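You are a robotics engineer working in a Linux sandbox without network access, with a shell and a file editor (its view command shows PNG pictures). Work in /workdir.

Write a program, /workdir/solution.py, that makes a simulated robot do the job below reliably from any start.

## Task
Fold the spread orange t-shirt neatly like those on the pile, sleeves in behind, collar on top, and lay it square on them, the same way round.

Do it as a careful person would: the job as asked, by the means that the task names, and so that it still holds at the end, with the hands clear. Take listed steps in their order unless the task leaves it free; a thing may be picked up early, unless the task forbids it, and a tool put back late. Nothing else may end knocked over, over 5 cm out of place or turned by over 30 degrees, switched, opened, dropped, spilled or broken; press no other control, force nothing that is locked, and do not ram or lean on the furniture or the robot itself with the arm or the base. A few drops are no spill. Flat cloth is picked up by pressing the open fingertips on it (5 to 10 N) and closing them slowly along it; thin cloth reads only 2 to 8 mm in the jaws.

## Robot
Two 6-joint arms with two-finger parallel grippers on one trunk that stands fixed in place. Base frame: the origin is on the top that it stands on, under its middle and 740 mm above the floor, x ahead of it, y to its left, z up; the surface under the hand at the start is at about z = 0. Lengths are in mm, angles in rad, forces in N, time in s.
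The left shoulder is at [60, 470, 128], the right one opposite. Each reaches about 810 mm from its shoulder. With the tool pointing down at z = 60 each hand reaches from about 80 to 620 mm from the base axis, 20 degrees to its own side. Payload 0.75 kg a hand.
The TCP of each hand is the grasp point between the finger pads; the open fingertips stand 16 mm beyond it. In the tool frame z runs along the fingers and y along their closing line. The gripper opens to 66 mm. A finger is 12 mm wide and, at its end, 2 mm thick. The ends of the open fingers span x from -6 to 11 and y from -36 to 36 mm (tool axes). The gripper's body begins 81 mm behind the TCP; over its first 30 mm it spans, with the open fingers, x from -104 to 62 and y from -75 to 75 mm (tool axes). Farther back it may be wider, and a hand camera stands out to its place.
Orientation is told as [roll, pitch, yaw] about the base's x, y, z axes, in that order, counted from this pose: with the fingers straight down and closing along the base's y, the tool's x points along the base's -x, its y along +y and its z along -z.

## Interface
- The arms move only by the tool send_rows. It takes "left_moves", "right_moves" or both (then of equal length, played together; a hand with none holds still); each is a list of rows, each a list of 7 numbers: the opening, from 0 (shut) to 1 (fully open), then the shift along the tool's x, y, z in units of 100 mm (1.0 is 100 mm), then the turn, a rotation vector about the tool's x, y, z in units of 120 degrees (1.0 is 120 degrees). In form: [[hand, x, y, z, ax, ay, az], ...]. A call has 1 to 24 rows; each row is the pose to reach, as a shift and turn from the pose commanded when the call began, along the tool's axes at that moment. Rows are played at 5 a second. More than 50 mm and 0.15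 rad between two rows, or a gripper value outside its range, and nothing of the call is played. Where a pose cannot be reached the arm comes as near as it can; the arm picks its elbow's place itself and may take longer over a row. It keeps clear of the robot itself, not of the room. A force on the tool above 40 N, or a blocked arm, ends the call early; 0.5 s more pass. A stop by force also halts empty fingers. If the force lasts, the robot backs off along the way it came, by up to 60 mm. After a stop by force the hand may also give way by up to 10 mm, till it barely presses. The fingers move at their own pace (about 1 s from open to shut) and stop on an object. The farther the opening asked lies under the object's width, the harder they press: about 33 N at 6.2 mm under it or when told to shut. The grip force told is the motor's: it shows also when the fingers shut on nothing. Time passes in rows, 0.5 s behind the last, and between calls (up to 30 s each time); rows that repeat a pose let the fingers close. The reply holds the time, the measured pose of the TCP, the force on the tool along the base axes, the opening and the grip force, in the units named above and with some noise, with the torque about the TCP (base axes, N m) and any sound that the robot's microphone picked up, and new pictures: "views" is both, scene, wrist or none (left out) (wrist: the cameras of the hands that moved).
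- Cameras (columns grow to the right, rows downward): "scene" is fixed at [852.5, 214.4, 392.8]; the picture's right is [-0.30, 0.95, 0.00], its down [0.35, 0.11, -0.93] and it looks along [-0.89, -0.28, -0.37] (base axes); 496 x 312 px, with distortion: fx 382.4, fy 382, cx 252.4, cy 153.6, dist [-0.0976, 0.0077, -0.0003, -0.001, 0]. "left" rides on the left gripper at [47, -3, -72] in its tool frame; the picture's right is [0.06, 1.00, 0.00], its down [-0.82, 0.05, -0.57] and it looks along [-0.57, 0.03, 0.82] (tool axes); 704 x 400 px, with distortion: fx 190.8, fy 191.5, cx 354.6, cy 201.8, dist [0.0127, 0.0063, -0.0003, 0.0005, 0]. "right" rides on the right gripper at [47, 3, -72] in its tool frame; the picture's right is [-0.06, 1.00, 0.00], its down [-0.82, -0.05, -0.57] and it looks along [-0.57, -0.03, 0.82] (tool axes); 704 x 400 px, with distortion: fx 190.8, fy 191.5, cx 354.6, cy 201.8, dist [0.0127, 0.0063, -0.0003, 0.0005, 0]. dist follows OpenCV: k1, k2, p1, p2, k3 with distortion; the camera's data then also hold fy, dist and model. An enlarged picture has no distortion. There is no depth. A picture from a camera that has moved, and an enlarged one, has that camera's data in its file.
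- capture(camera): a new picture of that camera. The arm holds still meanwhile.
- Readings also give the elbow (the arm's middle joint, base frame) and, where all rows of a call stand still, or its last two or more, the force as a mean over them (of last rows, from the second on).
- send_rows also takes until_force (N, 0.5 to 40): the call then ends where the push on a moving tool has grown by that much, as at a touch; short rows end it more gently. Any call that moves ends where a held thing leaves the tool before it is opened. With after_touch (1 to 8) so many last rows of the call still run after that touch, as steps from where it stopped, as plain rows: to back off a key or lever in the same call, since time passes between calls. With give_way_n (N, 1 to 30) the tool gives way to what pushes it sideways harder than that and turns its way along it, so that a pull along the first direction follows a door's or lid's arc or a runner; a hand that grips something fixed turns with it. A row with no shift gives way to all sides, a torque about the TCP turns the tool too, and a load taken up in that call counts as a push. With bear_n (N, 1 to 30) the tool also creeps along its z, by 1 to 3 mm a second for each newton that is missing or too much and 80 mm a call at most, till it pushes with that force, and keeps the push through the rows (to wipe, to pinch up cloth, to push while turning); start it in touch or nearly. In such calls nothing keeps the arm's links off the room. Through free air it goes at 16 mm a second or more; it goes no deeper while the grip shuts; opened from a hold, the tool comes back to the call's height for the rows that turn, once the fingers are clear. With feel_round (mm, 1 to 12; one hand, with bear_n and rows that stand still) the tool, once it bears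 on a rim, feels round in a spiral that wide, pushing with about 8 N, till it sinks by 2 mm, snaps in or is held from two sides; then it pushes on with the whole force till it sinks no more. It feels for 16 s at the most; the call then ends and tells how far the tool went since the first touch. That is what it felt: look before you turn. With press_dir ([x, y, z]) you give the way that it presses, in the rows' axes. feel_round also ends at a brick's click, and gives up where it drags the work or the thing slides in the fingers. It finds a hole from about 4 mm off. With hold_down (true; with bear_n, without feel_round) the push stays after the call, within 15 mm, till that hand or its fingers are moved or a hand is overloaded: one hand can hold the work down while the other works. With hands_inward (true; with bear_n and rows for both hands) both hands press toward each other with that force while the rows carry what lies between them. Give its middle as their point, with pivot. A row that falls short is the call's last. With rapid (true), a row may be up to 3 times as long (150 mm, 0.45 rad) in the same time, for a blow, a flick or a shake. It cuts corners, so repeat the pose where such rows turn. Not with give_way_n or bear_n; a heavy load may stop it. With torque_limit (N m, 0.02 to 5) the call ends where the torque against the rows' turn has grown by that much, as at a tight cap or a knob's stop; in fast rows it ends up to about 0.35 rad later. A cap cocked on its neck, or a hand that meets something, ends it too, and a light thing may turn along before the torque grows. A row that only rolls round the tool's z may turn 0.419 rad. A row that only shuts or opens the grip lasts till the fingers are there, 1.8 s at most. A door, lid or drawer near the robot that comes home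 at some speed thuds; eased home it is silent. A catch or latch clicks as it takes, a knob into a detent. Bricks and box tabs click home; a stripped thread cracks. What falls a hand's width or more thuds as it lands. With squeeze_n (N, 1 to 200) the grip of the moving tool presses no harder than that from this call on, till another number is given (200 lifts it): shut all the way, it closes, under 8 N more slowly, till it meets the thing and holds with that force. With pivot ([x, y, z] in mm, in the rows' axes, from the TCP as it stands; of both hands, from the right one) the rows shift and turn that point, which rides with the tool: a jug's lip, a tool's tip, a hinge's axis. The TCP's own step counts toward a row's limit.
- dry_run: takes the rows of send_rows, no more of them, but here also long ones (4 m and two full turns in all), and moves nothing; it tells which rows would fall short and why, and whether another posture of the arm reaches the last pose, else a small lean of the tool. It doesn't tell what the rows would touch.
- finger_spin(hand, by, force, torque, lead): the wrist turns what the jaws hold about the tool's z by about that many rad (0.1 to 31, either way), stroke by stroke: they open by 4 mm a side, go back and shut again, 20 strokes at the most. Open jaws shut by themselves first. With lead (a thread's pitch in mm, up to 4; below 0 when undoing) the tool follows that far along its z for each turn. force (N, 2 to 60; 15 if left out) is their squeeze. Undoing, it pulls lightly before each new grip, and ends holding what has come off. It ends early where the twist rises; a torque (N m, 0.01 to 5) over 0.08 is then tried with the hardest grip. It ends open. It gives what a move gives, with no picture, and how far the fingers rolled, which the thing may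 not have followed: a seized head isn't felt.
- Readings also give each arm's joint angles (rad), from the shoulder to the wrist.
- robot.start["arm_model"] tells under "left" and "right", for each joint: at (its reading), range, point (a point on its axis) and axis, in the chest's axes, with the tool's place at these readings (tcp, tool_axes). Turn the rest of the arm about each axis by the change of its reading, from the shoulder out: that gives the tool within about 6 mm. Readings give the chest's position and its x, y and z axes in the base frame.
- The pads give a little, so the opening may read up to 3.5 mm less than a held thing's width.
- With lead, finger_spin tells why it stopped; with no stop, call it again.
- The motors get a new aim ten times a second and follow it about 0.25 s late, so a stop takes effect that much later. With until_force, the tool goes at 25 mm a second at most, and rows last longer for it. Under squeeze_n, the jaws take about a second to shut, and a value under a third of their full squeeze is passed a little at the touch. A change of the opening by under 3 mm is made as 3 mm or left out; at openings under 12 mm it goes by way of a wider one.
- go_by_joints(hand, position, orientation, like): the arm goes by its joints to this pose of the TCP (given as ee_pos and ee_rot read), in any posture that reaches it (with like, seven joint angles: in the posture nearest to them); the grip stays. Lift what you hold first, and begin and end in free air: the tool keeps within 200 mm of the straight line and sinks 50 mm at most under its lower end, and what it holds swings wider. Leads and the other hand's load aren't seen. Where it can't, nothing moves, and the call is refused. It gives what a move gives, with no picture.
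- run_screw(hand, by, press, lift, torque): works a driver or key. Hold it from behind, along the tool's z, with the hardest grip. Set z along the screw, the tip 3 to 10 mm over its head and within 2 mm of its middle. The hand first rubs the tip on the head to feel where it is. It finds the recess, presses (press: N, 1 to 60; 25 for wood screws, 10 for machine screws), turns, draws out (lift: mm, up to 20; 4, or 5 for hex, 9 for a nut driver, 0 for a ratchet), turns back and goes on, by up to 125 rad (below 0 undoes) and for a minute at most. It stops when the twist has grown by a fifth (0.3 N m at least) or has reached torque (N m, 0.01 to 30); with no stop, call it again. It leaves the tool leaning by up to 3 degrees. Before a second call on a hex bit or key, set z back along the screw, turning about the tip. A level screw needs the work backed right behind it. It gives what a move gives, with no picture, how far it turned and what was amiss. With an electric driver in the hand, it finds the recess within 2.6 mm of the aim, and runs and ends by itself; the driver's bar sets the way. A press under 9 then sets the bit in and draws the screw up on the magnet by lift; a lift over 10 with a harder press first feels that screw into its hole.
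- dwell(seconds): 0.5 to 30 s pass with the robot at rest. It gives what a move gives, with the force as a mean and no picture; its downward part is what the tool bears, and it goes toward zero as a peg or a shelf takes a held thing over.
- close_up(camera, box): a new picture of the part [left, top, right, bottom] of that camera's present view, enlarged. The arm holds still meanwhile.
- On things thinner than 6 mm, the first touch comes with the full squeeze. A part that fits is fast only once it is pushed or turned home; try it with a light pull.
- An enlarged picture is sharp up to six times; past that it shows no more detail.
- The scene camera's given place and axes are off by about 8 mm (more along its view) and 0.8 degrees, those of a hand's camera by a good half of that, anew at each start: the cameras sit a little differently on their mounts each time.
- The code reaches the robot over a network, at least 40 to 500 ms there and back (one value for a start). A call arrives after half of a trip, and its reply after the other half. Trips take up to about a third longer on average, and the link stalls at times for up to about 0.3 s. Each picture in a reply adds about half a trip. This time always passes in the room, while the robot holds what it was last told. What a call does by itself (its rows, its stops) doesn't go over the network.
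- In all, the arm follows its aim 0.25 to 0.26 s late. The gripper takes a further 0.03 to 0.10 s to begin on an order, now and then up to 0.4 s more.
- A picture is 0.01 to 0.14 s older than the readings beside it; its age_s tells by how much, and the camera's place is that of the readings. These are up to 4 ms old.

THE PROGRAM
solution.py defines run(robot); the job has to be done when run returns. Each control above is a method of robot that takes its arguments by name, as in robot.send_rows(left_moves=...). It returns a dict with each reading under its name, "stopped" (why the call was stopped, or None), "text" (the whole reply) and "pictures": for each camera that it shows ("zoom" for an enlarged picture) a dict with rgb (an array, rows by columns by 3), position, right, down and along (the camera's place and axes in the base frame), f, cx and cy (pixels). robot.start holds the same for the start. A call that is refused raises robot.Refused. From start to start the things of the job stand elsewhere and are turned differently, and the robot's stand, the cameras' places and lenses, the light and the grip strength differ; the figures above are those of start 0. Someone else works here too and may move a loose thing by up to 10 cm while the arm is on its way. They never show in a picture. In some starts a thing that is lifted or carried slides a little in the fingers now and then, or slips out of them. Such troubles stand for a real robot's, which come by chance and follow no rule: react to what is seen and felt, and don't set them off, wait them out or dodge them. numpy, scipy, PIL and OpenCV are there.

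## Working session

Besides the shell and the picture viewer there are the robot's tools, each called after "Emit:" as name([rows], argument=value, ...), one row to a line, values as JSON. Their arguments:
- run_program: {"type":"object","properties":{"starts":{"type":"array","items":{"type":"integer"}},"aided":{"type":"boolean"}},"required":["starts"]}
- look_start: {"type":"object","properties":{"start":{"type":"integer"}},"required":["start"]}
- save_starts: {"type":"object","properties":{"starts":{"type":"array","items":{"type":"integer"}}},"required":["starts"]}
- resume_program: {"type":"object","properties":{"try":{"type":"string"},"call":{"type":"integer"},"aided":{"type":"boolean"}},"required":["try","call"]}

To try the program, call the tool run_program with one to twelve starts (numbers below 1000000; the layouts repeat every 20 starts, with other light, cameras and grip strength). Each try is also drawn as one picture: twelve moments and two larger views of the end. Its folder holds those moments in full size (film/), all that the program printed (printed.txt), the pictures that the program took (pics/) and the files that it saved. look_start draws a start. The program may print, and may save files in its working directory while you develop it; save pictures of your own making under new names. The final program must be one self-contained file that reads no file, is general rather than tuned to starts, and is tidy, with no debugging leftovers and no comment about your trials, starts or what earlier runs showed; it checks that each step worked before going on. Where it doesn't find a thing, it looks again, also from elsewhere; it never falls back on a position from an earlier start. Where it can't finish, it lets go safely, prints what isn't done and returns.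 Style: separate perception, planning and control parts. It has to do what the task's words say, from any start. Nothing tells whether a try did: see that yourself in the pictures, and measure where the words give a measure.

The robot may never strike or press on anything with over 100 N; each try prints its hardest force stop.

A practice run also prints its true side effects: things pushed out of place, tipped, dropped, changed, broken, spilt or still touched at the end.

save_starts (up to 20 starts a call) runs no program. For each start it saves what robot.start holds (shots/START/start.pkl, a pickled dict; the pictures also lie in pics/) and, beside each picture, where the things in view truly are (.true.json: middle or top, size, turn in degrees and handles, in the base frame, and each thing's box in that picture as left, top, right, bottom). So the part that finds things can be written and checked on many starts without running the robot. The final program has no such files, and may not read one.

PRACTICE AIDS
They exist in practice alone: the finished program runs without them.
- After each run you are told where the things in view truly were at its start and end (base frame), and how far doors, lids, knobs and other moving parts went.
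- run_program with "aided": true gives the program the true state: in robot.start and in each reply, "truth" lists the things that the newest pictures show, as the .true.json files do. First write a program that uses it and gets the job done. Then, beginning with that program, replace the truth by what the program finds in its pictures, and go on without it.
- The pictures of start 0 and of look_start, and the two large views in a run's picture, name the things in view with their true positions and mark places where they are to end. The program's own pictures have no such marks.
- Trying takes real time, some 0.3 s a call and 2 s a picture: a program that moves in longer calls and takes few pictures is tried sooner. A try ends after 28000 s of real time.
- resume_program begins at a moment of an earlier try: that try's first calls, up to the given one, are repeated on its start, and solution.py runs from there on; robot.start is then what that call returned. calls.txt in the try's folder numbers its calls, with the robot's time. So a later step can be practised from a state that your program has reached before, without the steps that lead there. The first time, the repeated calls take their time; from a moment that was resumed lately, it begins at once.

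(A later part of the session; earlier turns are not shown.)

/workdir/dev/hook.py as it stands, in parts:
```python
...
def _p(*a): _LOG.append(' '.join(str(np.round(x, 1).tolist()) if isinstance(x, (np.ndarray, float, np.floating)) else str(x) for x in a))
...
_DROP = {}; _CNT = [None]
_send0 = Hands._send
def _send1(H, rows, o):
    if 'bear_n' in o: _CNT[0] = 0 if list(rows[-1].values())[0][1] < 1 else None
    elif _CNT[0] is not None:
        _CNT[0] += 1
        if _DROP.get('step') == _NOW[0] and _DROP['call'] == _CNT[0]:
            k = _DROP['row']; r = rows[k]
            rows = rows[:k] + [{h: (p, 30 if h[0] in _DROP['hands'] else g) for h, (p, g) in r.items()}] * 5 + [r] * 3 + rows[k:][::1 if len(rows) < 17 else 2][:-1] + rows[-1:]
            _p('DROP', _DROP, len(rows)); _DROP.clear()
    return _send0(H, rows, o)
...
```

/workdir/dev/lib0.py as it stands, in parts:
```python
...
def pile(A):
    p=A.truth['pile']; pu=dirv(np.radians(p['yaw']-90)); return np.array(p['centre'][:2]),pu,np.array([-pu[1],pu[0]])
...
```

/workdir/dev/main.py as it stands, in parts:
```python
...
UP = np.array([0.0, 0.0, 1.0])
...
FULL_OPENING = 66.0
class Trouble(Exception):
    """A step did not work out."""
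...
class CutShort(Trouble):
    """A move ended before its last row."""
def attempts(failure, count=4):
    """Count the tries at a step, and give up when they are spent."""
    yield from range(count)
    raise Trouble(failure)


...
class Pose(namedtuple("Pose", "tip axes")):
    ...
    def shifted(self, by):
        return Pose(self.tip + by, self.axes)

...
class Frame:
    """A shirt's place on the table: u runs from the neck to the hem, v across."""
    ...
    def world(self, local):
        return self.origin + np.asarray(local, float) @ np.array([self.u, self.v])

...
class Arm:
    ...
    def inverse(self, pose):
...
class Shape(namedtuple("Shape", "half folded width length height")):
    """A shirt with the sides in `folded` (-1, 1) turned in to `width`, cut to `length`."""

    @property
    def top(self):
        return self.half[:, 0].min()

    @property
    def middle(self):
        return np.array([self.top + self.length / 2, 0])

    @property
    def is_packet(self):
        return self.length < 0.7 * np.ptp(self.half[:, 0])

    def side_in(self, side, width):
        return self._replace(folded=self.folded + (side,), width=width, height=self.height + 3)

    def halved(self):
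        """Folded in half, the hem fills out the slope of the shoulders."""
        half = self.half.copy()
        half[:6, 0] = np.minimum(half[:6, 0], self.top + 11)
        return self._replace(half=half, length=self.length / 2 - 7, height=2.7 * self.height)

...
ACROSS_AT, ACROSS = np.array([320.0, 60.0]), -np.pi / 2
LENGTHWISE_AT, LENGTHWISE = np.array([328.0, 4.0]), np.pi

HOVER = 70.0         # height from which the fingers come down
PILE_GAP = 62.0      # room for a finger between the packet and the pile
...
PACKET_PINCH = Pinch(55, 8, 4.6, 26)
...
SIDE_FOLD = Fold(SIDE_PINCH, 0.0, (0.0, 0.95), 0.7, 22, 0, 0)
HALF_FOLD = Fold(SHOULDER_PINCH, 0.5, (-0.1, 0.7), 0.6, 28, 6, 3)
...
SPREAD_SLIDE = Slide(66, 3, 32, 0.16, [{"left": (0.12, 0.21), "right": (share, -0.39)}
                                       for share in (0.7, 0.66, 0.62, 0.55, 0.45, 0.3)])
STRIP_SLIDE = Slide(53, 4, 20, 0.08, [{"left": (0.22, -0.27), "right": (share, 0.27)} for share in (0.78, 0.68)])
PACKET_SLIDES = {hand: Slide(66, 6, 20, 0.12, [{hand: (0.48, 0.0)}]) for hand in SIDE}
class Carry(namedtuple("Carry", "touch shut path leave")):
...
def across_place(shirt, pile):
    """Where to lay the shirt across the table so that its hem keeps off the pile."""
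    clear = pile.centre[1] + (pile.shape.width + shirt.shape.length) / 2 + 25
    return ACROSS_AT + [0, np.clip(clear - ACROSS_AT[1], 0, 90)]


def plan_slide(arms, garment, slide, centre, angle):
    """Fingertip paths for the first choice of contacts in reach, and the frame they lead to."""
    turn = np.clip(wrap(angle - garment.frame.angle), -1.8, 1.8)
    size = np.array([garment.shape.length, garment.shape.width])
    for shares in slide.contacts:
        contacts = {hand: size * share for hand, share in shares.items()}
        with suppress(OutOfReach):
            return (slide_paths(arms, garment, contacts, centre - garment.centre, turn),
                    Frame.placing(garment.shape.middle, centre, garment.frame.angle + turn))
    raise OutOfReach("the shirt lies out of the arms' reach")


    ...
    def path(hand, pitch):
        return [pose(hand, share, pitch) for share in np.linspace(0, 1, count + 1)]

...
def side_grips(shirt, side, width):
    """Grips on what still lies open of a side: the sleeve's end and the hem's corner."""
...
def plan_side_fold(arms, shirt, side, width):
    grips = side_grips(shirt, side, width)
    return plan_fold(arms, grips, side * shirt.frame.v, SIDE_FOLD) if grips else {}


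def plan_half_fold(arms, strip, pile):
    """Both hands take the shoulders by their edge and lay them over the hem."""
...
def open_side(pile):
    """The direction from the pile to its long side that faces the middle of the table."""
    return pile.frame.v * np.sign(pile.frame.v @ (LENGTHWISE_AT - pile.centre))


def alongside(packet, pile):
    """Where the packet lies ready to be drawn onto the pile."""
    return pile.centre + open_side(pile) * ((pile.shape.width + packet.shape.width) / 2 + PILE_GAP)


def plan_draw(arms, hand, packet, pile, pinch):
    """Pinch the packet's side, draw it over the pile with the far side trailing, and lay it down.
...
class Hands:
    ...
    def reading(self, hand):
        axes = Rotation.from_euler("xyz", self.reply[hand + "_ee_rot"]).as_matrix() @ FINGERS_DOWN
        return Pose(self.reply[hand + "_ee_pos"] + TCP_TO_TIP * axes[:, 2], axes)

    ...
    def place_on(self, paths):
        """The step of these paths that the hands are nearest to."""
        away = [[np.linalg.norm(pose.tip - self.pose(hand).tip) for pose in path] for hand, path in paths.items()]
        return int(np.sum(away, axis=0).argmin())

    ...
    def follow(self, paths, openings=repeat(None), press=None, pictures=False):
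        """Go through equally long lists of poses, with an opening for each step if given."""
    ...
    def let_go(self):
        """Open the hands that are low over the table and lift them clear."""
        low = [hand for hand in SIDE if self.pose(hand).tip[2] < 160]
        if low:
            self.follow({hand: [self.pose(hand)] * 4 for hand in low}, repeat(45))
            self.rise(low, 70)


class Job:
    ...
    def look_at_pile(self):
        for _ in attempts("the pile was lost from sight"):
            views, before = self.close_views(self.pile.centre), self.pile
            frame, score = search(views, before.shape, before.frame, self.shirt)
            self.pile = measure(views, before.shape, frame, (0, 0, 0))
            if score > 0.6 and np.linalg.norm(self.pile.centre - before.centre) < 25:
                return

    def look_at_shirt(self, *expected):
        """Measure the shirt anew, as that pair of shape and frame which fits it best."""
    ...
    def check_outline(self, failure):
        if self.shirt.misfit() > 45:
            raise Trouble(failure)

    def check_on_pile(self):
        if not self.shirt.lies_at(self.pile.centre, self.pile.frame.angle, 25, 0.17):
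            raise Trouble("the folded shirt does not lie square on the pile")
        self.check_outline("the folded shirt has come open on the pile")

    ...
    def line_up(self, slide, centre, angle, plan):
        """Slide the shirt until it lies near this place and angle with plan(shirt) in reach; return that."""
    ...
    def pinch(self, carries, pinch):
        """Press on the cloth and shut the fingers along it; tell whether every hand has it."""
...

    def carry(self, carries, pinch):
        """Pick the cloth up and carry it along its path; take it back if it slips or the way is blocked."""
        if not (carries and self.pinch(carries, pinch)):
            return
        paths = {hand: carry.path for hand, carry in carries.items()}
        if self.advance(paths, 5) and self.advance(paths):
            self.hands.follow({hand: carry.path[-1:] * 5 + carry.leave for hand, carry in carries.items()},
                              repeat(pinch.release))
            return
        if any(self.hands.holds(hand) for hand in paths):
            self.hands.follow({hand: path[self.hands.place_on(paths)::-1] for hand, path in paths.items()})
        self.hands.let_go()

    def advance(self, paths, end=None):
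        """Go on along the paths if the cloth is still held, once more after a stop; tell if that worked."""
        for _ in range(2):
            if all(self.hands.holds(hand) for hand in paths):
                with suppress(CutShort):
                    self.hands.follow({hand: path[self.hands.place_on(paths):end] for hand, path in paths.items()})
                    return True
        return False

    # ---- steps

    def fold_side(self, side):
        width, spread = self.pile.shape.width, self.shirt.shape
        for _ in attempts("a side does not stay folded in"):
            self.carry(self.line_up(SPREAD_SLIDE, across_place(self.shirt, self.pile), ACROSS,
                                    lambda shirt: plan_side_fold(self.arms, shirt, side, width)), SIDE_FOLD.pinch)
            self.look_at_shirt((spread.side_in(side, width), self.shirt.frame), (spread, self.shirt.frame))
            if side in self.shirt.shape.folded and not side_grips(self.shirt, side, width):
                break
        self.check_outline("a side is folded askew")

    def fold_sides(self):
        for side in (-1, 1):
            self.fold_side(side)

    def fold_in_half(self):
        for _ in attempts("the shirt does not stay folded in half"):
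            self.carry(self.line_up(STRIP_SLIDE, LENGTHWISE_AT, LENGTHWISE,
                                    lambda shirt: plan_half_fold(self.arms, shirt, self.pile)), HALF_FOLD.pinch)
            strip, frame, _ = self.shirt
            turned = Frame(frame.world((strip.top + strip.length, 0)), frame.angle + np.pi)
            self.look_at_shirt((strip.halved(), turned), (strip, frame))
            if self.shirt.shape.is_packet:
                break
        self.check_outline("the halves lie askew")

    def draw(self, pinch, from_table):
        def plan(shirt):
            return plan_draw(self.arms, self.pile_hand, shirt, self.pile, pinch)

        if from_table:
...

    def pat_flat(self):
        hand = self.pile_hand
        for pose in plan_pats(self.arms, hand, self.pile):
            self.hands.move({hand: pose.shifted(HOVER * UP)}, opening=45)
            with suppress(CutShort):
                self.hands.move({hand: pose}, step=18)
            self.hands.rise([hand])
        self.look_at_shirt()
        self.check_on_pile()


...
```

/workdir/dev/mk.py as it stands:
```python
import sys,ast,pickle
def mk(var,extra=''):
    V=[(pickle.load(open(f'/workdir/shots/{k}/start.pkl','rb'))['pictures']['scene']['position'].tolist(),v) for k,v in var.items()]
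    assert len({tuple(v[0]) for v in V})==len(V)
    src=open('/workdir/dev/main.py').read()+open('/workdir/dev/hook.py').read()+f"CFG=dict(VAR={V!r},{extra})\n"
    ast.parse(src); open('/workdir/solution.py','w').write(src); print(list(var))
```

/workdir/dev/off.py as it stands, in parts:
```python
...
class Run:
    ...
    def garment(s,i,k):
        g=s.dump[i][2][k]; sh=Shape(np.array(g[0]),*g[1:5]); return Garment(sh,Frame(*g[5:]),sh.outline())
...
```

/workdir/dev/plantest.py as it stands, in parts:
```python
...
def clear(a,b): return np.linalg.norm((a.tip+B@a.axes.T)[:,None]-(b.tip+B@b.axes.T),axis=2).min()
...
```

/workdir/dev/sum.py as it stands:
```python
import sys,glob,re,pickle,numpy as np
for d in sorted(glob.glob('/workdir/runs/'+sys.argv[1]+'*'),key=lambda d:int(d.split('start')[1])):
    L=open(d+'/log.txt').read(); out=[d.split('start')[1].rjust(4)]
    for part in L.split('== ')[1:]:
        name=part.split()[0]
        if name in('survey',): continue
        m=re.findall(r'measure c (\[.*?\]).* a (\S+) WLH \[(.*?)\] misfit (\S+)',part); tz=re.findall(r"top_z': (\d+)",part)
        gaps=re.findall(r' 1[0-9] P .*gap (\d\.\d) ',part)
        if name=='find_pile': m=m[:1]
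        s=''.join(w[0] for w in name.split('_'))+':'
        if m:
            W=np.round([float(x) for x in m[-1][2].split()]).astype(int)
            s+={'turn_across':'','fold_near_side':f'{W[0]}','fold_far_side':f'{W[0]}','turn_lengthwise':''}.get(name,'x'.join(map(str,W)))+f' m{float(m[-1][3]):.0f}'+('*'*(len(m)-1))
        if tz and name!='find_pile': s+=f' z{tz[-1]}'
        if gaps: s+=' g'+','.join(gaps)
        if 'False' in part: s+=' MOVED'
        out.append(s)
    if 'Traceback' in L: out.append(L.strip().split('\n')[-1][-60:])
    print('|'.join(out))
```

```bash
cd /workdir; python3 dev/sum.py 046 | cut -c1-260; sed -n '/== fold_near/,$p' runs/046_start2/log.txt | cut -c1-150 | grep -v '^  File\|^    ' | head -50;  sed -n '/== fold_in_half/,$p' runs/046_start6/log.txt | cut -c1-150 | grep -v '^    '; ls runs/046_start2/pics/*left.png | tail -8; ls runs/046_start6/pics/*left.png | tail -3; ls runs/046_start4/pics/*left.png | tail -12;  ls runs/046_start7/pics/*right.png | tail -12
```

```text
   0|fp:177x214x34 m8|ta: m6 z8|fns:192 m4* z29 g2.9,3.2,3.5,1.0|ffs:184 m5 z27 g3.2,2.9|tl: m6 z27|fih:187x216x23 m10 z37 g3.5,6.1|ba:186x215x23 m8 z34|lop:193x210x57 m18* z83 g6.1|pf:193x212x57 m16 z73
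   1|fp:178x213x35 m12|ta: m2 z10|fns:187 m3* z23 g3.5,2.3,3.5,2.3|ffs:181 m3 z27 g3.5,5.5|tl: m6 z27|fih:183x216x23 m10 z36 g4.3,4.3|ba:182x214x23 m11 z33|lop:193x211x58 m15* z85 g6.6|pf:192x207x58 m20 z73
   2|fp:176x213x36 m8|ta: m8 z8|fns:332 m63*** g2.9,2.9,3.6,0.0,4.0,0.0,4.0,0.0|<run_path>.Trouble: a side does not stay folded in
   3|fp:176x214x36 m14|ta: m6 z7|fns:186 m4 z25 g5.2,5.5|ffs:181 m7 z31 g3.7,4.8|tl: m9 z32|fih:189x212x23 m13 z39 g4.4,4.4|ba:187x212x23 m16 z38|lop:192x206x58 m19* z81 g5.5|pf:191x209x58 m16 z74
   4|fp:180x216x30 m10|ta: m6 z7|fns:181 m4 z26 g3.0,2.9|ffs:134 m9** z43 g3.1,4.6,2.9,4.0|tl: m7 z34|fih:138x214x23 m8 z53 g4.6,4.0|ba:137x214x23 m9 z50|lop:169x219x53 m10* z88 g7.9|pf:169x219x53 m11 z82
   5|fp:178x218x34 m13|ta: m3 z8|fns:184 m6 z30 g3.1,3.1|ffs:183 m5 z33 g7.0,2.8|tl: m8 z33|fih:191x212x23 m9 z36 g4.5,3.5|ba:192x216x23 m7 z36|lop:195x214x56 m23* z78 g5.2|pf:198x205x56 m30 z73
   6|fp:182x216x30 m10|ta: m5 z8|fns:189 m5 z27 g3.0,3.5|ffs:182 m4 z31 g3.0,4.1|tl: m6 z31|fih:177x356x23 m73 g3.9,4.1|<run_path>.OutOfReach: the shirt lies out of the arms' reach
   7|fp:177x217x34 m11|ta: m6 z8|fns:176 m3 z25 g3.0,3.2|ffs:180 m3 z30 g3.2,4.6|tl: m5 z24|fih:174x228x23 m15 z77 g4.6,3.5|ba:173x225x23 m22 z75|lop:196x222x56 m15* z111 g7.4|pf:195x220x56 m16 z100
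   8|fp:178x215x34 m13|ta: m5 z8|fns:188 m4 z22 g4.9,4.5|ffs:186 m5 z30 g3.5,5.9|tl: m7 z27|fih:192x220x23 m10 z50 g5.2,4.9|ba:192x218x23 m12 z49|lop:198x211x57 m18* z84 g6.3|pf:200x207x57 m21 z79
   9|fp:179x219x30 m12|ta: m8 z8|fns:184 m4 z25 g3.2,3.2|ffs:183 m4 z29 g4.8,6.4|tl: m5 z28|fih:192x213x23 m7 z34 g6.0,3.6|ba:190x212x23 m11 z34|lop:197x204x52 m21*** z80 g6.8,8.4|pf:195x207x52 m22 z72
  10|fp:177x211x36 m11|ta: m9 z7|fns:164 m4 z27 g5.0,2.6|ffs:172 m4 z32 g3.2,3.4|tl: m6 z34|fih:184x212x23 m8 z40 g4.6,3.4|ba:182x208x23 m12 z40|lop:177x211x36 m9 g5.0|Refused: row 20 steps farther than a row can; nothing moved
  11|fp:178x215x34 m8|ta: m8 z7|fns:180 m4 z30 g4.6,3.6|ffs:178 m3 z35 g3.0,5.0|tl: m6 z35|fih:183x211x23 m8 z36 g4.0,4.3|ba:183x211x23 m9 z33|lop:178x215x34 m8 g6.3|Refused: row 22 steps farther than a row can; nothing moved
== fold_near_side
  51.1 l 11 - [71.2, 118.9, 70.0] err [2.9, 3.5, -2.9] F [-0.3, 1.7, 0.7] gap 42.8 
  51.1 r 11 - [178.7, -160.2, 70.0] err [1.5, -1.7, 0.6] F [-0.5, 0.3, 1.2] gap 42.8 
still_there True cpu 0.0
  52.6 l 4 - [71.2, 118.9, 0.8] err [2.4, 1.1, 0.1] F [-0.2, 1.5, 8.0] gap 42.8 
  52.6 r 4 - [178.7, -160.2, 0.8] err [1.6, -0.0, 1.9] F [0.4, 0.9, 1.6] gap 42.8 
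  55.9 l 13 P [92.6, 121.2, 0.8] err [-3.8, -0.3, 0.3] F [-2.2, -2.9, 8.7] gap 2.9 
  55.9 r 13 P [200.1, -157.9, 0.8] err [-0.2, 2.5, 0.3] F [-2.7, -2.0, 6.0] gap 2.9 
  57.5 l 5 - [148.0, 127.2, 74.9] err [0.9, -1.1, 5.3] F [-1.4, 1.8, 0.4] gap 2.9 
  57.5 r 5 - [222.2, -155.6, 34.3] err [0.8, 1.0, -1.4] F [-1.7, -2.1, 0.0] gap 2.9 
DROP {'step': 'fold_near_side', 'call': 2, 'row': 2, 'hands': 'l'} 19
  62.2 l 11 - [314.3, 145.1, 22.0] err [-0.7, -1.5, -3.9] F [-2.2, 1.9, 1.0] gap 0.0 
  62.2 r 11 - [288.5, -148.4, 22.0] err [0.4, 1.9, -0.8] F [-3.3, -2.1, 0.7] gap 2.9 
  65.4 l 12 - [344.1, 148.3, 82.0] err [-1.3, -1.2, -6.9] F [0.8, -0.1, -2.2] gap 32.0 
  65.4 r 12 - [318.4, -145.2, 82.0] err [0.2, 1.7, -5.8] F [-0.4, -0.1, -0.7] gap 32.0 
  68.0 l 10 - [304.5, 228.8, 322.8] err [-2.5, 4.0, -2.4] F [0.1, -0.5, -0.9] gap 2.2 
  68.0 r 10 - [304.5, -138.0, 322.8] err [0.7, -2.0, 1.6] F [0.3, -0.7, -2.0] gap 3.6 
search [283. 258.] -1.46 score 0.63 cpu 0.0
search [288. 253.] -1.46 score 0.71 cpu 0.0
measure c [305.2  44.4] neck [278.8 252.2] a -82.8 WLH [331.5 450.4   2.5] misfit 58.4 ext [ -14. -176.] [436. 261.] cpu 0.1
  70.9 l 10 - [143.3, 133.4, 70.0] err [0.3, 3.4, -3.7] F [-0.5, 0.2, 0.6] gap 43.6 
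  70.9 r 10 - [175.8, -163.8, 70.0] err [1.2, -2.7, 0.2] F [0.2, 0.9, 1.9] gap 42.8 
still_there True cpu 0.0
  72.4 l 4 - [143.3, 133.4, 0.8] err [1.1, 0.2, 1.5] F [0.3, 1.1, 8.7] gap 43.6 
  72.4 r 4 - [175.8, -163.8, 0.8] err [1.0, -1.4, 0.4] F [0.2, -0.1, 1.3] gap 42.8 
  75.6 l 13 P [164.6, 136.1, 0.8] err [-3.1, 0.6, 1.9] F [-2.1, 2.3, 6.6] gap 3.6 
  75.6 r 13 P [197.1, -161.1, 0.8] err [-0.8, -0.7, 1.2] F [-1.7, -2.8, 0.5] gap 0.0 
  78.1 l 4 - [164.6, 136.1, 0.8] err [-4.0, -0.1, 2.1] F [-0.7, 0.5, 2.8] gap 44.3 
  78.1 r 4 - [197.1, -161.1, 0.7] err [0.7, 2.4, 0.7] F [0.7, -0.2, 0.4] gap 45.4 
  79.1 l 2 - [164.6, 136.1, 70.7] err [0.1, 0.1, -1.3] F [0.4, -0.8, -1.8] gap 44.6 
  79.1 r 2 - [197.1, -161.1, 70.7] err [0.3, -0.1, -0.7] F [-0.2, -0.4, -1.9] gap 45.4 
  81.5 l 9 - [297.2, 227.8, 322.8] err [0.4, 2.9, 0.8] F [-2.5, 1.6, -2.3] gap 3.2 
  81.5 r 9 - [297.2, -139.0, 322.8] err [-0.4, -0.9, -1.5] F [-2.5, -2.2, -2.5] gap 2.5 
search [274. 253.] -1.44 score 0.63 cpu 0.0
search [289. 253.] -1.44 score 0.70 cpu 0.0
measure c [303.6  44.4] neck [275.7 252. ] a -82.4 WLH [331.5 450.4   2.5] misfit 59.2 ext [ -14. -168.] [435. 260.] cpu 0.1
  84.3 l 10 - [153.3, 101.6, 70.0] err [1.7, 3.0, -4.7] F [0.1, 3.1, -0.2] gap 43.2 
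  84.3 r 10 - [176.3, -164.6, 70.0] err [-0.2, -1.6, 0.5] F [-0.7, 0.9, 2.6] gap 42.5 
still_there True cpu 0.0
  85.9 l 4 - [153.3, 101.6, 0.8] err [2.1, -0.4, 2.0] F [0.2, 1.8, 6.3] gap 43.2 
  85.9 r 4 - [176.3, -164.6, 0.7] err [0.5, 0.1, 0.9] F [0.0, 0.2, 1.1] gap 42.5 
  89.1 l 13 P [174.6, 104.5, 0.8] err [-3.7, -0.6, 2.1] F [-2.3, 1.3, 6.3] gap 4.0 
  89.1 r 13 P [197.7, -161.8, 0.7] err [0.4, 1.7, -1.9] F [-2.5, -4.8, 4.5] gap 0.0 
  91.9 l 4 - [174.6, 104.5, 0.8] err [-4.9, -1.5, 2.2] F [-1.3, 0.9, 2.5] gap 44.6 
  91.9 r 4 - [197.7, -161.8, 0.7] err [0.6, 1.0, -1.4] F [-0.9, -1.6, 0.5] gap 44.6 
  93.0 l 2 - [174.6, 104.5, 70.8] err [4.0, -0.5, -2.3] F [-0.2, -1.1, -2.5] gap 45.0 
  93.0 r 2 - [197.7, -161.8, 70.7] err [0.7, -0.5, -0.8] F [0.6, -0.2, -0.7] gap 44.6 
  95.6 l 10 - [295.6, 227.7, 322.8] err [-1.1, 2.1, 2.5] F [-1.0, 0.7, -1.6] gap 4.0 
  95.6 r 10 - [295.6, -139.0, 322.8] err [-1.5, -0.7, -2.5] F [-2.5, -3.4, -3.1] gap 3.2 
search [272. 253.] -1.44 score 0.63 cpu 0.0
== fold_in_half
  108.8 l 12 - [534.3, 66.2, 70.0] err [0.2, -4.8, 6.9] F [-5.8, 3.8, -1.1] gap 53.6 
  108.8 r 12 - [536.8, -70.0, 70.0] err [-1.2, 1.7, 0.6] F [-7.8, -3.3, -0.5] gap 54.3 
still_there True cpu 0.0
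  110.7 l 4 - [534.3, 66.2, 2.5] err [-0.2, -2.5, 3.7] F [-1.2, 1.0, 5.7] gap 53.1 
  110.7 r 4 - [536.8, -70.0, 2.5] err [-0.6, 0.9, 5.4] F [-3.5, -3.7, 12.3] gap 52.9 
  114.0 l 13 P [507.3, 66.5, 2.5] err [5.4, -1.9, 4.2] F [2.3, -2.1, 3.3] gap 3.9 
  114.0 r 13 P [509.8, -69.8, 2.5] err [4.4, 1.3, 5.9] F [5.6, 3.3, 6.4] gap 4.1 
DROP {'step': 'fold_in_half', 'call': 1, 'row': 4, 'hands': 'r'} 13
  117.7 l 5 - [419.7, 70.4, 100.3] err [-0.3, 1.0, -9.8] F [2.4, -2.7, -0.5] gap 3.7 
  117.7 r 5 - [422.2, -71.9, 100.3] err [-4.2, 0.4, -8.3] F [2.2, 1.9, -0.4] gap 0.0 
  119.5 l 5 - [503.5, 67.3, 23.7] err [-0.1, -2.8, 3.8] F [-4.3, 2.2, 1.2] gap 3.7 
  119.5 r 5 - [506.0, -70.5, 23.7] err [-1.7, 0.5, 5.0] F [-4.7, -2.6, -1.2] gap 0.0 
  121.0 l 4 - [503.5, 67.3, 23.7] err [-0.5, -3.7, 4.2] F [0.4, 0.1, 0.7] gap 44.4 
  121.0 r 4 - [506.0, -70.5, 23.7] err [-1.8, 2.0, 3.5] F [-4.2, -2.2, 0.7] gap 45.1 
  122.1 l 2 - [503.5, 67.3, 93.7] err [-0.1, -1.0, -2.0] F [0.0, -0.4, -1.1] gap 44.4 
  122.1 r 2 - [506.0, -70.5, 93.7] err [0.4, 1.0, -3.0] F [0.0, -0.4, -1.6] gap 45.1 
  125.8 r 15 - [120.8, -61.4, 376.5] err [-3.8, 0.7, -0.8] F [0.4, -2.0, -3.1] gap 2.1 
  125.8 l 15 - [300.0, 250.0, 200.0] err [-1.2, 2.2, 4.0] F [2.5, -1.4, 0.4] gap 3.0 
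  129.8 r 15 - [148.6, -38.4, 325.2] err [-3.5, 1.4, -4.4] F [0.5, 1.4, 2.0] gap 2.1 
search [123. -12.] 0.02 score 0.72 cpu 0.0
search [542.   4.] -3.12 score 0.70 cpu 0.1
measure c [289.7  -6.4] neck [127.6 -14.4] a 2.8 WLH [177.4 355.9  23. ] misfit 73.2 ext [-14. -91.] [418.  99.] cpu 0.1
Traceback (most recent call last):
  File "solution.py", line 1109, in run
  File "solution.py", line 951, in fold_in_half
  File "solution.py", line 896, in line_up
  File "solution.py", line 882, in slide
  File "solution.py", line 535, in plan_slide
<run_path>.OutOfReach: the shirt lies out of the arms' reach

runs/046_start2/pics/022_left.png
runs/046_start2/pics/031_left.png
runs/046_start2/pics/032_left.png
runs/046_start2/pics/039_left.png
runs/046_start2/pics/040_left.png
runs/046_start2/pics/047_left.png
runs/046_start2/pics/048_left.png
runs/046_start2/pics/055_left.png
runs/046_start6/pics/049_left.png
runs/046_start6/pics/050_left.png
runs/046_start6/pics/059_left.png
runs/046_start4/pics/044_left.png
runs/046_start4/pics/049_left.png
runs/046_start4/pics/051_left.png
runs/046_start4/pics/059_left.png
runs/046_start4/pics/060_left.png
runs/046_start4/pics/066_left.png
runs/046_start4/pics/067_left.png
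runs/046_start4/pics/075_left.png
runs/046_start4/pics/083_left.png
runs/046_start4/pics/085_left.png
runs/046_start4/pics/096_left.png
runs/046_start4/pics/118_left.png
runs/046_start7/pics/063_right.png
runs/046_start7/pics/065_right.png
runs/046_start7/pics/066_right.png
runs/046_start7/pics/071_right.png
runs/046_start7/pics/073_right.png
runs/046_start7/pics/074_right.png
runs/046_start7/pics/076_right.png
runs/046_start7/pics/077_right.png
runs/046_start7/pics/085_right.png
runs/046_start7/pics/086_right.png
runs/046_start7/pics/108_right.png
runs/046_start7/pics/109_right.png
```

```bash
cd /workdir; cat > dev/crop.py <<'E'
import sys,cv2,numpy as np
ims=[]
for f in sys.argv[1:]:
    im=cv2.resize(cv2.imread(f)[0:190,225:485],None,fx=1.7,fy=1.7,interpolation=cv2.INTER_CUBIC)
    cv2.putText(im,f.split('start')[1].replace('/pics/',' ')[:-4],(4,16),0,.5,(0,0,255),2); ims.append(im)
while len(ims)%3: ims.append(ims[0]*0)
cv2.imwrite('/tmp/a.png',np.vstack([np.hstack(ims[k:k+3]) for k in range(0,len(ims),3)]))
E
R=runs/046_start; python3 dev/crop.py ${R}2/pics/031_left.png ${R}4/pics/044_left.png ${R}4/pics/059_left.png ${R}6/pics/059_right.png ${R}7/pics/063_right.png ${R}7/pics/108_right.png; sed -n '/== fold_far/,/== turn_len/p' runs/046_start4/log.txt | cut -c1-130 | grep ' P \|search\|measure\| 11 -'
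```

```text
  75.6 l 11 - [536.1, 178.3, 70.0] err [1.2, -0.4, -4.5] F [-6.2, 3.4, -1.3] gap 42.8 
  75.6 r 11 - [475.0, -123.7, 70.0] err [-1.5, -0.5, -2.0] F [-3.0, -2.5, 0.3] gap 42.9 
  80.9 l 13 P [514.6, 177.0, 1.7] err [4.7, 1.3, -2.2] F [6.6, -2.8, 3.9] gap 3.1 
  80.9 r 13 P [453.5, -125.0, 1.7] err [4.1, -0.2, 0.3] F [4.5, 3.2, 4.4] gap 4.6 
  87.6 l 11 - [290.5, 162.7, 22.0] err [5.3, -0.5, 3.3] F [-0.1, -0.5, 1.5] gap 0.0 
  87.6 r 11 - [369.5, -130.4, 22.0] err [1.1, -0.8, 3.9] F [0.7, 0.4, 1.0] gap 4.2 
search [297. 268.] -1.51 score 0.57 cpu 0.0
search [287. 268.] -1.51 score 0.63 cpu 0.0
measure c [245.4  63.2] neck [239.2 277.1] a -88.3 WLH [ 52.7 459.4   5.5] misfit 23.0 ext [-13. -31.] [448. 242.] cpu 0.1
  100.9 l 8 P [340.3, 222.5, 1.7] err [0.4, -1.2, 1.0] F [-2.9, 1.0, 3.1] gap 65.8 
  100.9 r 8 P [307.8, -51.9, 1.7] err [1.8, 4.2, 2.2] F [-3.3, -2.5, 2.3] gap 65.8 
search [320. 274.] -1.57 score 0.72 cpu 0.0
search [314. 269.] -1.54 score 0.72 cpu 0.0
measure c [315.6  58.4] neck [312.6 270.6] a -89.2 WLH [ 41.1 455.8   5.5] misfit 21.6 ext [  2. -24.] [442. 234.] cpu 0.1
  108.2 l 11 - [521.6, 171.6, 70.0] err [2.4, 2.3, -2.4] F [-4.9, 2.8, -1.0] gap 42.6 
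  108.2 r 11 - [472.6, -132.3, 70.0] err [5.2, -0.6, 0.1] F [-2.6, -3.5, -0.1] gap 42.8 
  113.4 l 13 P [500.1, 171.3, 1.7] err [4.2, 0.8, -2.4] F [5.3, -2.9, 4.6] gap 2.9 
  113.4 r 13 P [451.1, -132.6, 1.6] err [3.9, -1.1, 2.1] F [4.3, 2.0, 6.0] gap 4.0 
  118.4 l 11 - [329.7, 168.9, 22.0] err [1.8, 0.3, 4.7] F [-0.3, -0.8, 0.7] gap 2.9 
  118.4 r 11 - [367.3, -133.8, 22.0] err [1.7, -2.2, 4.3] F [0.2, 0.9, 1.8] gap 3.9 
search [378. 248.] -1.66 score 0.62 cpu 0.0
search [206. 226.] -1.16 score 0.39 cpu 0.1
measure c [349.3  45.5] neck [361.4 253.9] a -93.3 WLH [133.5 448.8   8.5] misfit 9.0 ext [-11. -72.] [435.  71.] cpu 0.1
```

View /tmp/a.png

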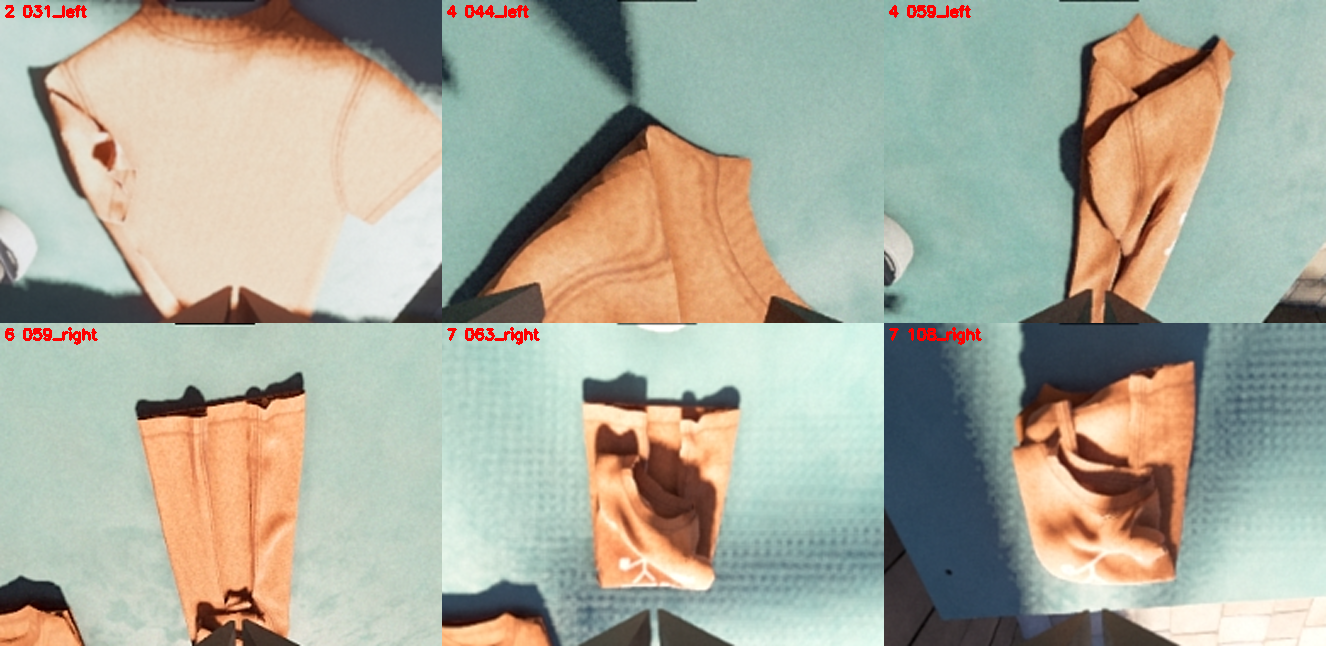

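```bash
cd /workdir; python3 - <<'E'
import glob,re,collections,numpy as np
G=collections.defaultdict(list)
for f in sorted(glob.glob('runs/03[3-9]*/log.txt')+glob.glob('runs/04[0-5]*/log.txt')):
    for part in open(f).read().split('== ')[1:]:
        name=part.split()[0]
        for h in 'lr':
            L=re.findall(r'\d '+h+r' (\d+) ([P-]) .*gap (\S+)',part)
            for i,(n,p,g) in enumerate(L):
                if p=='P' and float(g)<12 and i+2<len(L) and L[i+1][0]=='5':
                    G[name,h].append((float(L[i+2][2]),float(L[i+1][2]),float(g),f[5:-8]))
for k,v in G.items(): print(k,len(v),sorted(v)[:5])
E
```

```text
('fold_near_side', 'l') 46 [(2.6, 3.0, 3.0, '038_start3'), (2.6, 3.0, 3.0, '039_start3'), (2.7, 2.7, 3.1, '039_start1'), (2.8, 3.1, 3.1, '045_start5'), (2.9, 2.9, 2.9, '039_start0')]
('fold_near_side', 'r') 46 [(2.2, 2.2, 2.2, '045_start201'), (2.3, 2.3, 2.3, '038_start1'), (2.3, 2.3, 2.3, '039_start1'), (2.3, 2.5, 2.5, '039_start7'), (2.5, 2.5, 2.8, '041_start6')]
('fold_far_side', 'l') 47 [(2.2, 2.5, 2.5, '039_start2'), (2.4, 3.2, 3.6, '041_start9'), (2.5, 2.7, 2.9, '045_start205'), (2.6, 2.6, 2.8, '041_start10'), (2.7, 2.7, 2.7, '038_start1')]
('fold_far_side', 'r') 47 [(2.7, 2.7, 2.7, '038_start1'), (2.7, 3.1, 3.1, '038_start1'), (2.8, 2.8, 2.8, '041_start5'), (2.8, 2.8, 2.8, '045_start5'), (2.9, 2.9, 2.9, '041_start0')]
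('fold_in_half', 'l') 47 [(2.3, 2.3, 2.3, '040_start6'), (2.4, 2.4, 2.4, '038_start4'), (3.2, 3.2, 3.2, '045_start201'), (3.2, 3.2, 3.5, '039_start0'), (3.2, 3.2, 3.7, '039_start6')]
('fold_in_half', 'r') 47 [(2.4, 2.4, 3.9, '038_start46'), (2.7, 3.1, 3.2, '038_start66'), (2.9, 2.9, 3.1, '041_start12'), (2.9, 3.2, 3.5, '038_start106'), (3.1, 3.1, 3.5, '038_start1')]
('lay_on_pile', 'r') 49 [(2.2, 2.2, 2.6, '035_start106'), (4.5, 4.5, 4.8, '036_start106'), (4.9, 4.9, 5.9, '045_start5'), (4.9, 4.9, 6.1, '045_start210'), (4.9, 5.2, 5.2, '041_start5')]
```

```bash
cd /workdir; python3 - <<'E'
s=open('dev/main.py').read()
def rep(a,b):
    global s
    assert s.count(a)==1,a
    s=s.replace(a,b)
a=s.index('    def carry(self, carries, pinch):'); b=s.index('    def pat_flat(self):')
s=s[:a]+'''    def advance(self, paths, end=None):
        """Go on along the paths, once more after a stop; tell whether the cloth has come along."""
        for _ in range(2):
            try:
                self.hands.follow({hand: path[self.hands.place_on(paths):end] for hand, path in paths.items()})
                return all(map(self.hands.holds, paths))
            except CutShort:
                if not all(map(self.hands.holds, paths)):
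                    break
        return False

    def lay_down(self, carries, pinch):
        """Take the pinched cloth to the end of its path, or back if it slips or the way is blocked."""
        paths = {hand: carry.path for hand, carry in carries.items()}
        if self.advance(paths, 5) and self.advance(paths):
            self.hands.follow({hand: carry.path[-1:] * 5 + carry.leave for hand, carry in carries.items()},
                              repeat(pinch.release))
            return True
        if any(map(self.hands.holds, paths)):
            self.hands.follow({hand: carry.path[self.hands.place_on(paths)::-1] + [carry.touch.shifted(10 * UP)]
                               for hand, carry in carries.items()})
        self.hands.let_go()
        return False

    def carry(self, carries, pinch, outcome):
        """Pick the cloth up, lay it down, and look whether it has taken this shape and frame."""
        if carries and self.pinch(carries, pinch) and self.lay_down(carries, pinch):
            self.look_at_shirt(outcome, self.shirt[:2])
        else:
            self.look_at_shirt(self.shirt[:2], outcome)

    # ---- steps

    def fold_side(self, side):
        width = self.pile.shape.width
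        folded = self.shirt.shape.side_in(side, width)
        for _ in attempts("a side does not stay folded in"):
            carries = self.line_up(SPREAD_SLIDE, across_place(self.shirt, self.pile), ACROSS,
                                   lambda shirt: plan_side_fold(self.arms, shirt, side, width))
            self.carry(carries, SIDE_FOLD.pinch, (folded, self.shirt.frame))
            if side in self.shirt.shape.folded and not side_grips(self.shirt, side, width):
                break
        self.check_outline("a side is folded askew")

    def fold_sides(self):
        for side in (-1, 1):
            self.fold_side(side)

    def fold_in_half(self):
        for _ in attempts("the shirt does not stay folded in half"):
            carries = self.line_up(STRIP_SLIDE, LENGTHWISE_AT, LENGTHWISE,
                                   lambda shirt: plan_half_fold(self.arms, shirt, self.pile))
            strip, frame, _ = self.shirt
            turned = Frame(frame.world((strip.top + strip.length, 0)), frame.angle + np.pi)
            self.carry(carries, HALF_FOLD.pinch, (strip.halved(), turned))
            if self.shirt.shape.is_packet:
                break
        self.check_outline("the halves lie askew")
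        if np.abs(self.shirt.shape.size - self.pile.shape.size).max() > TOLERANCE:
            raise Trouble("the folded shirt differs in size from those on the pile")

    def draw(self, pinch, stacked, from_table):
        def plan(shirt):
            return plan_draw(self.arms, self.pile_hand, shirt, self.pile, pinch)

        if from_table:
            self.look_at_pile()
            self.line_up(PACKET_SLIDES[self.pile_hand], alongside(self.shirt, self.pile), self.pile.frame.angle, plan)
        self.carry(plan(self.shirt), pinch, (stacked, self.pile.frame))

    def lay_on_pile(self):
        packet = self.shirt.shape
        stacked = packet._replace(height=packet.height + self.pile.shape.height)
        tries = attempts("the folded shirt does not get onto the pile", 5)
        while (short := (self.shirt.centre - self.pile.centre) @ open_side(self.pile)) > 22:
            # A shallow pinch leaves the packet smoothest, a deeper one is surer to take all layers.
            opening = min(PACKET_PINCH.opening + 7 * next(tries), FULL_OPENING)
            self.draw(PACKET_PINCH._replace(opening=opening), stacked, from_table=short > packet.width - 30)
        self.check_on_pile()

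'''+s[b:]
rep('''    @property
    def is_packet(self):''','''    @property
    def size(self):
        return np.array([self.length, self.width])

    @property
    def is_packet(self):''')
rep('''    size = np.array([garment.shape.length, garment.shape.width])
''','')
rep('{hand: size * share for','{hand: garment.shape.size * share for')
rep('''HOVER = 70.0  ''','''TOLERANCE = 25.0     # how far the packet's size and place may differ from the pile's
HOVER = 70.0  ''')
rep('self.pile.frame.angle, 25, 0.17)','self.pile.frame.angle, TOLERANCE, 0.17)')
open('dev/main.py','w').write(s)
h=open('dev/hook.py').read()
h=h.replace(" + rows[k:][::1 if len(rows) < 17 else 2][:-1] + rows[-1:]","").replace("_p('DROP', _DROP, len(rows)); _DROP.clear()","""_p('DROP', _DROP, len(rows)); _DROP.clear(); _send0(H, rows, o)
            for h in r: H.command[h] = H.reading(h); H.joints[h] = H.arms[h].inverse(H.command[h])
            raise CutShort('slip')""")
open('dev/hook.py','w').write(h)
E
cd dev; python3 - <<'E'
from mk import mk
D=lambda step,call,row,hands:{'_DROP':dict(step=step,call=call,row=row,hands=hands)}
mk({1:D('fold_near_side',2,7,'l'),2:D('fold_near_side',2,2,'l'),3:D('fold_near_side',2,5,'r'),
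4:D('fold_far_side',2,2,'l'),5:D('fold_far_side',2,5,'r'),6:D('fold_in_half',1,4,'r'),7:D('fold_in_half',2,2,'l'),8:D('fold_in_half',2,6,'r'),
10:D('lay_on_pile',2,6,'r'),11:D('lay_on_pile',2,10,'r')},'zoom=0')
E
```

```text
[1, 2, 3, 4, 5, 6, 7, 8, 10, 11]
```

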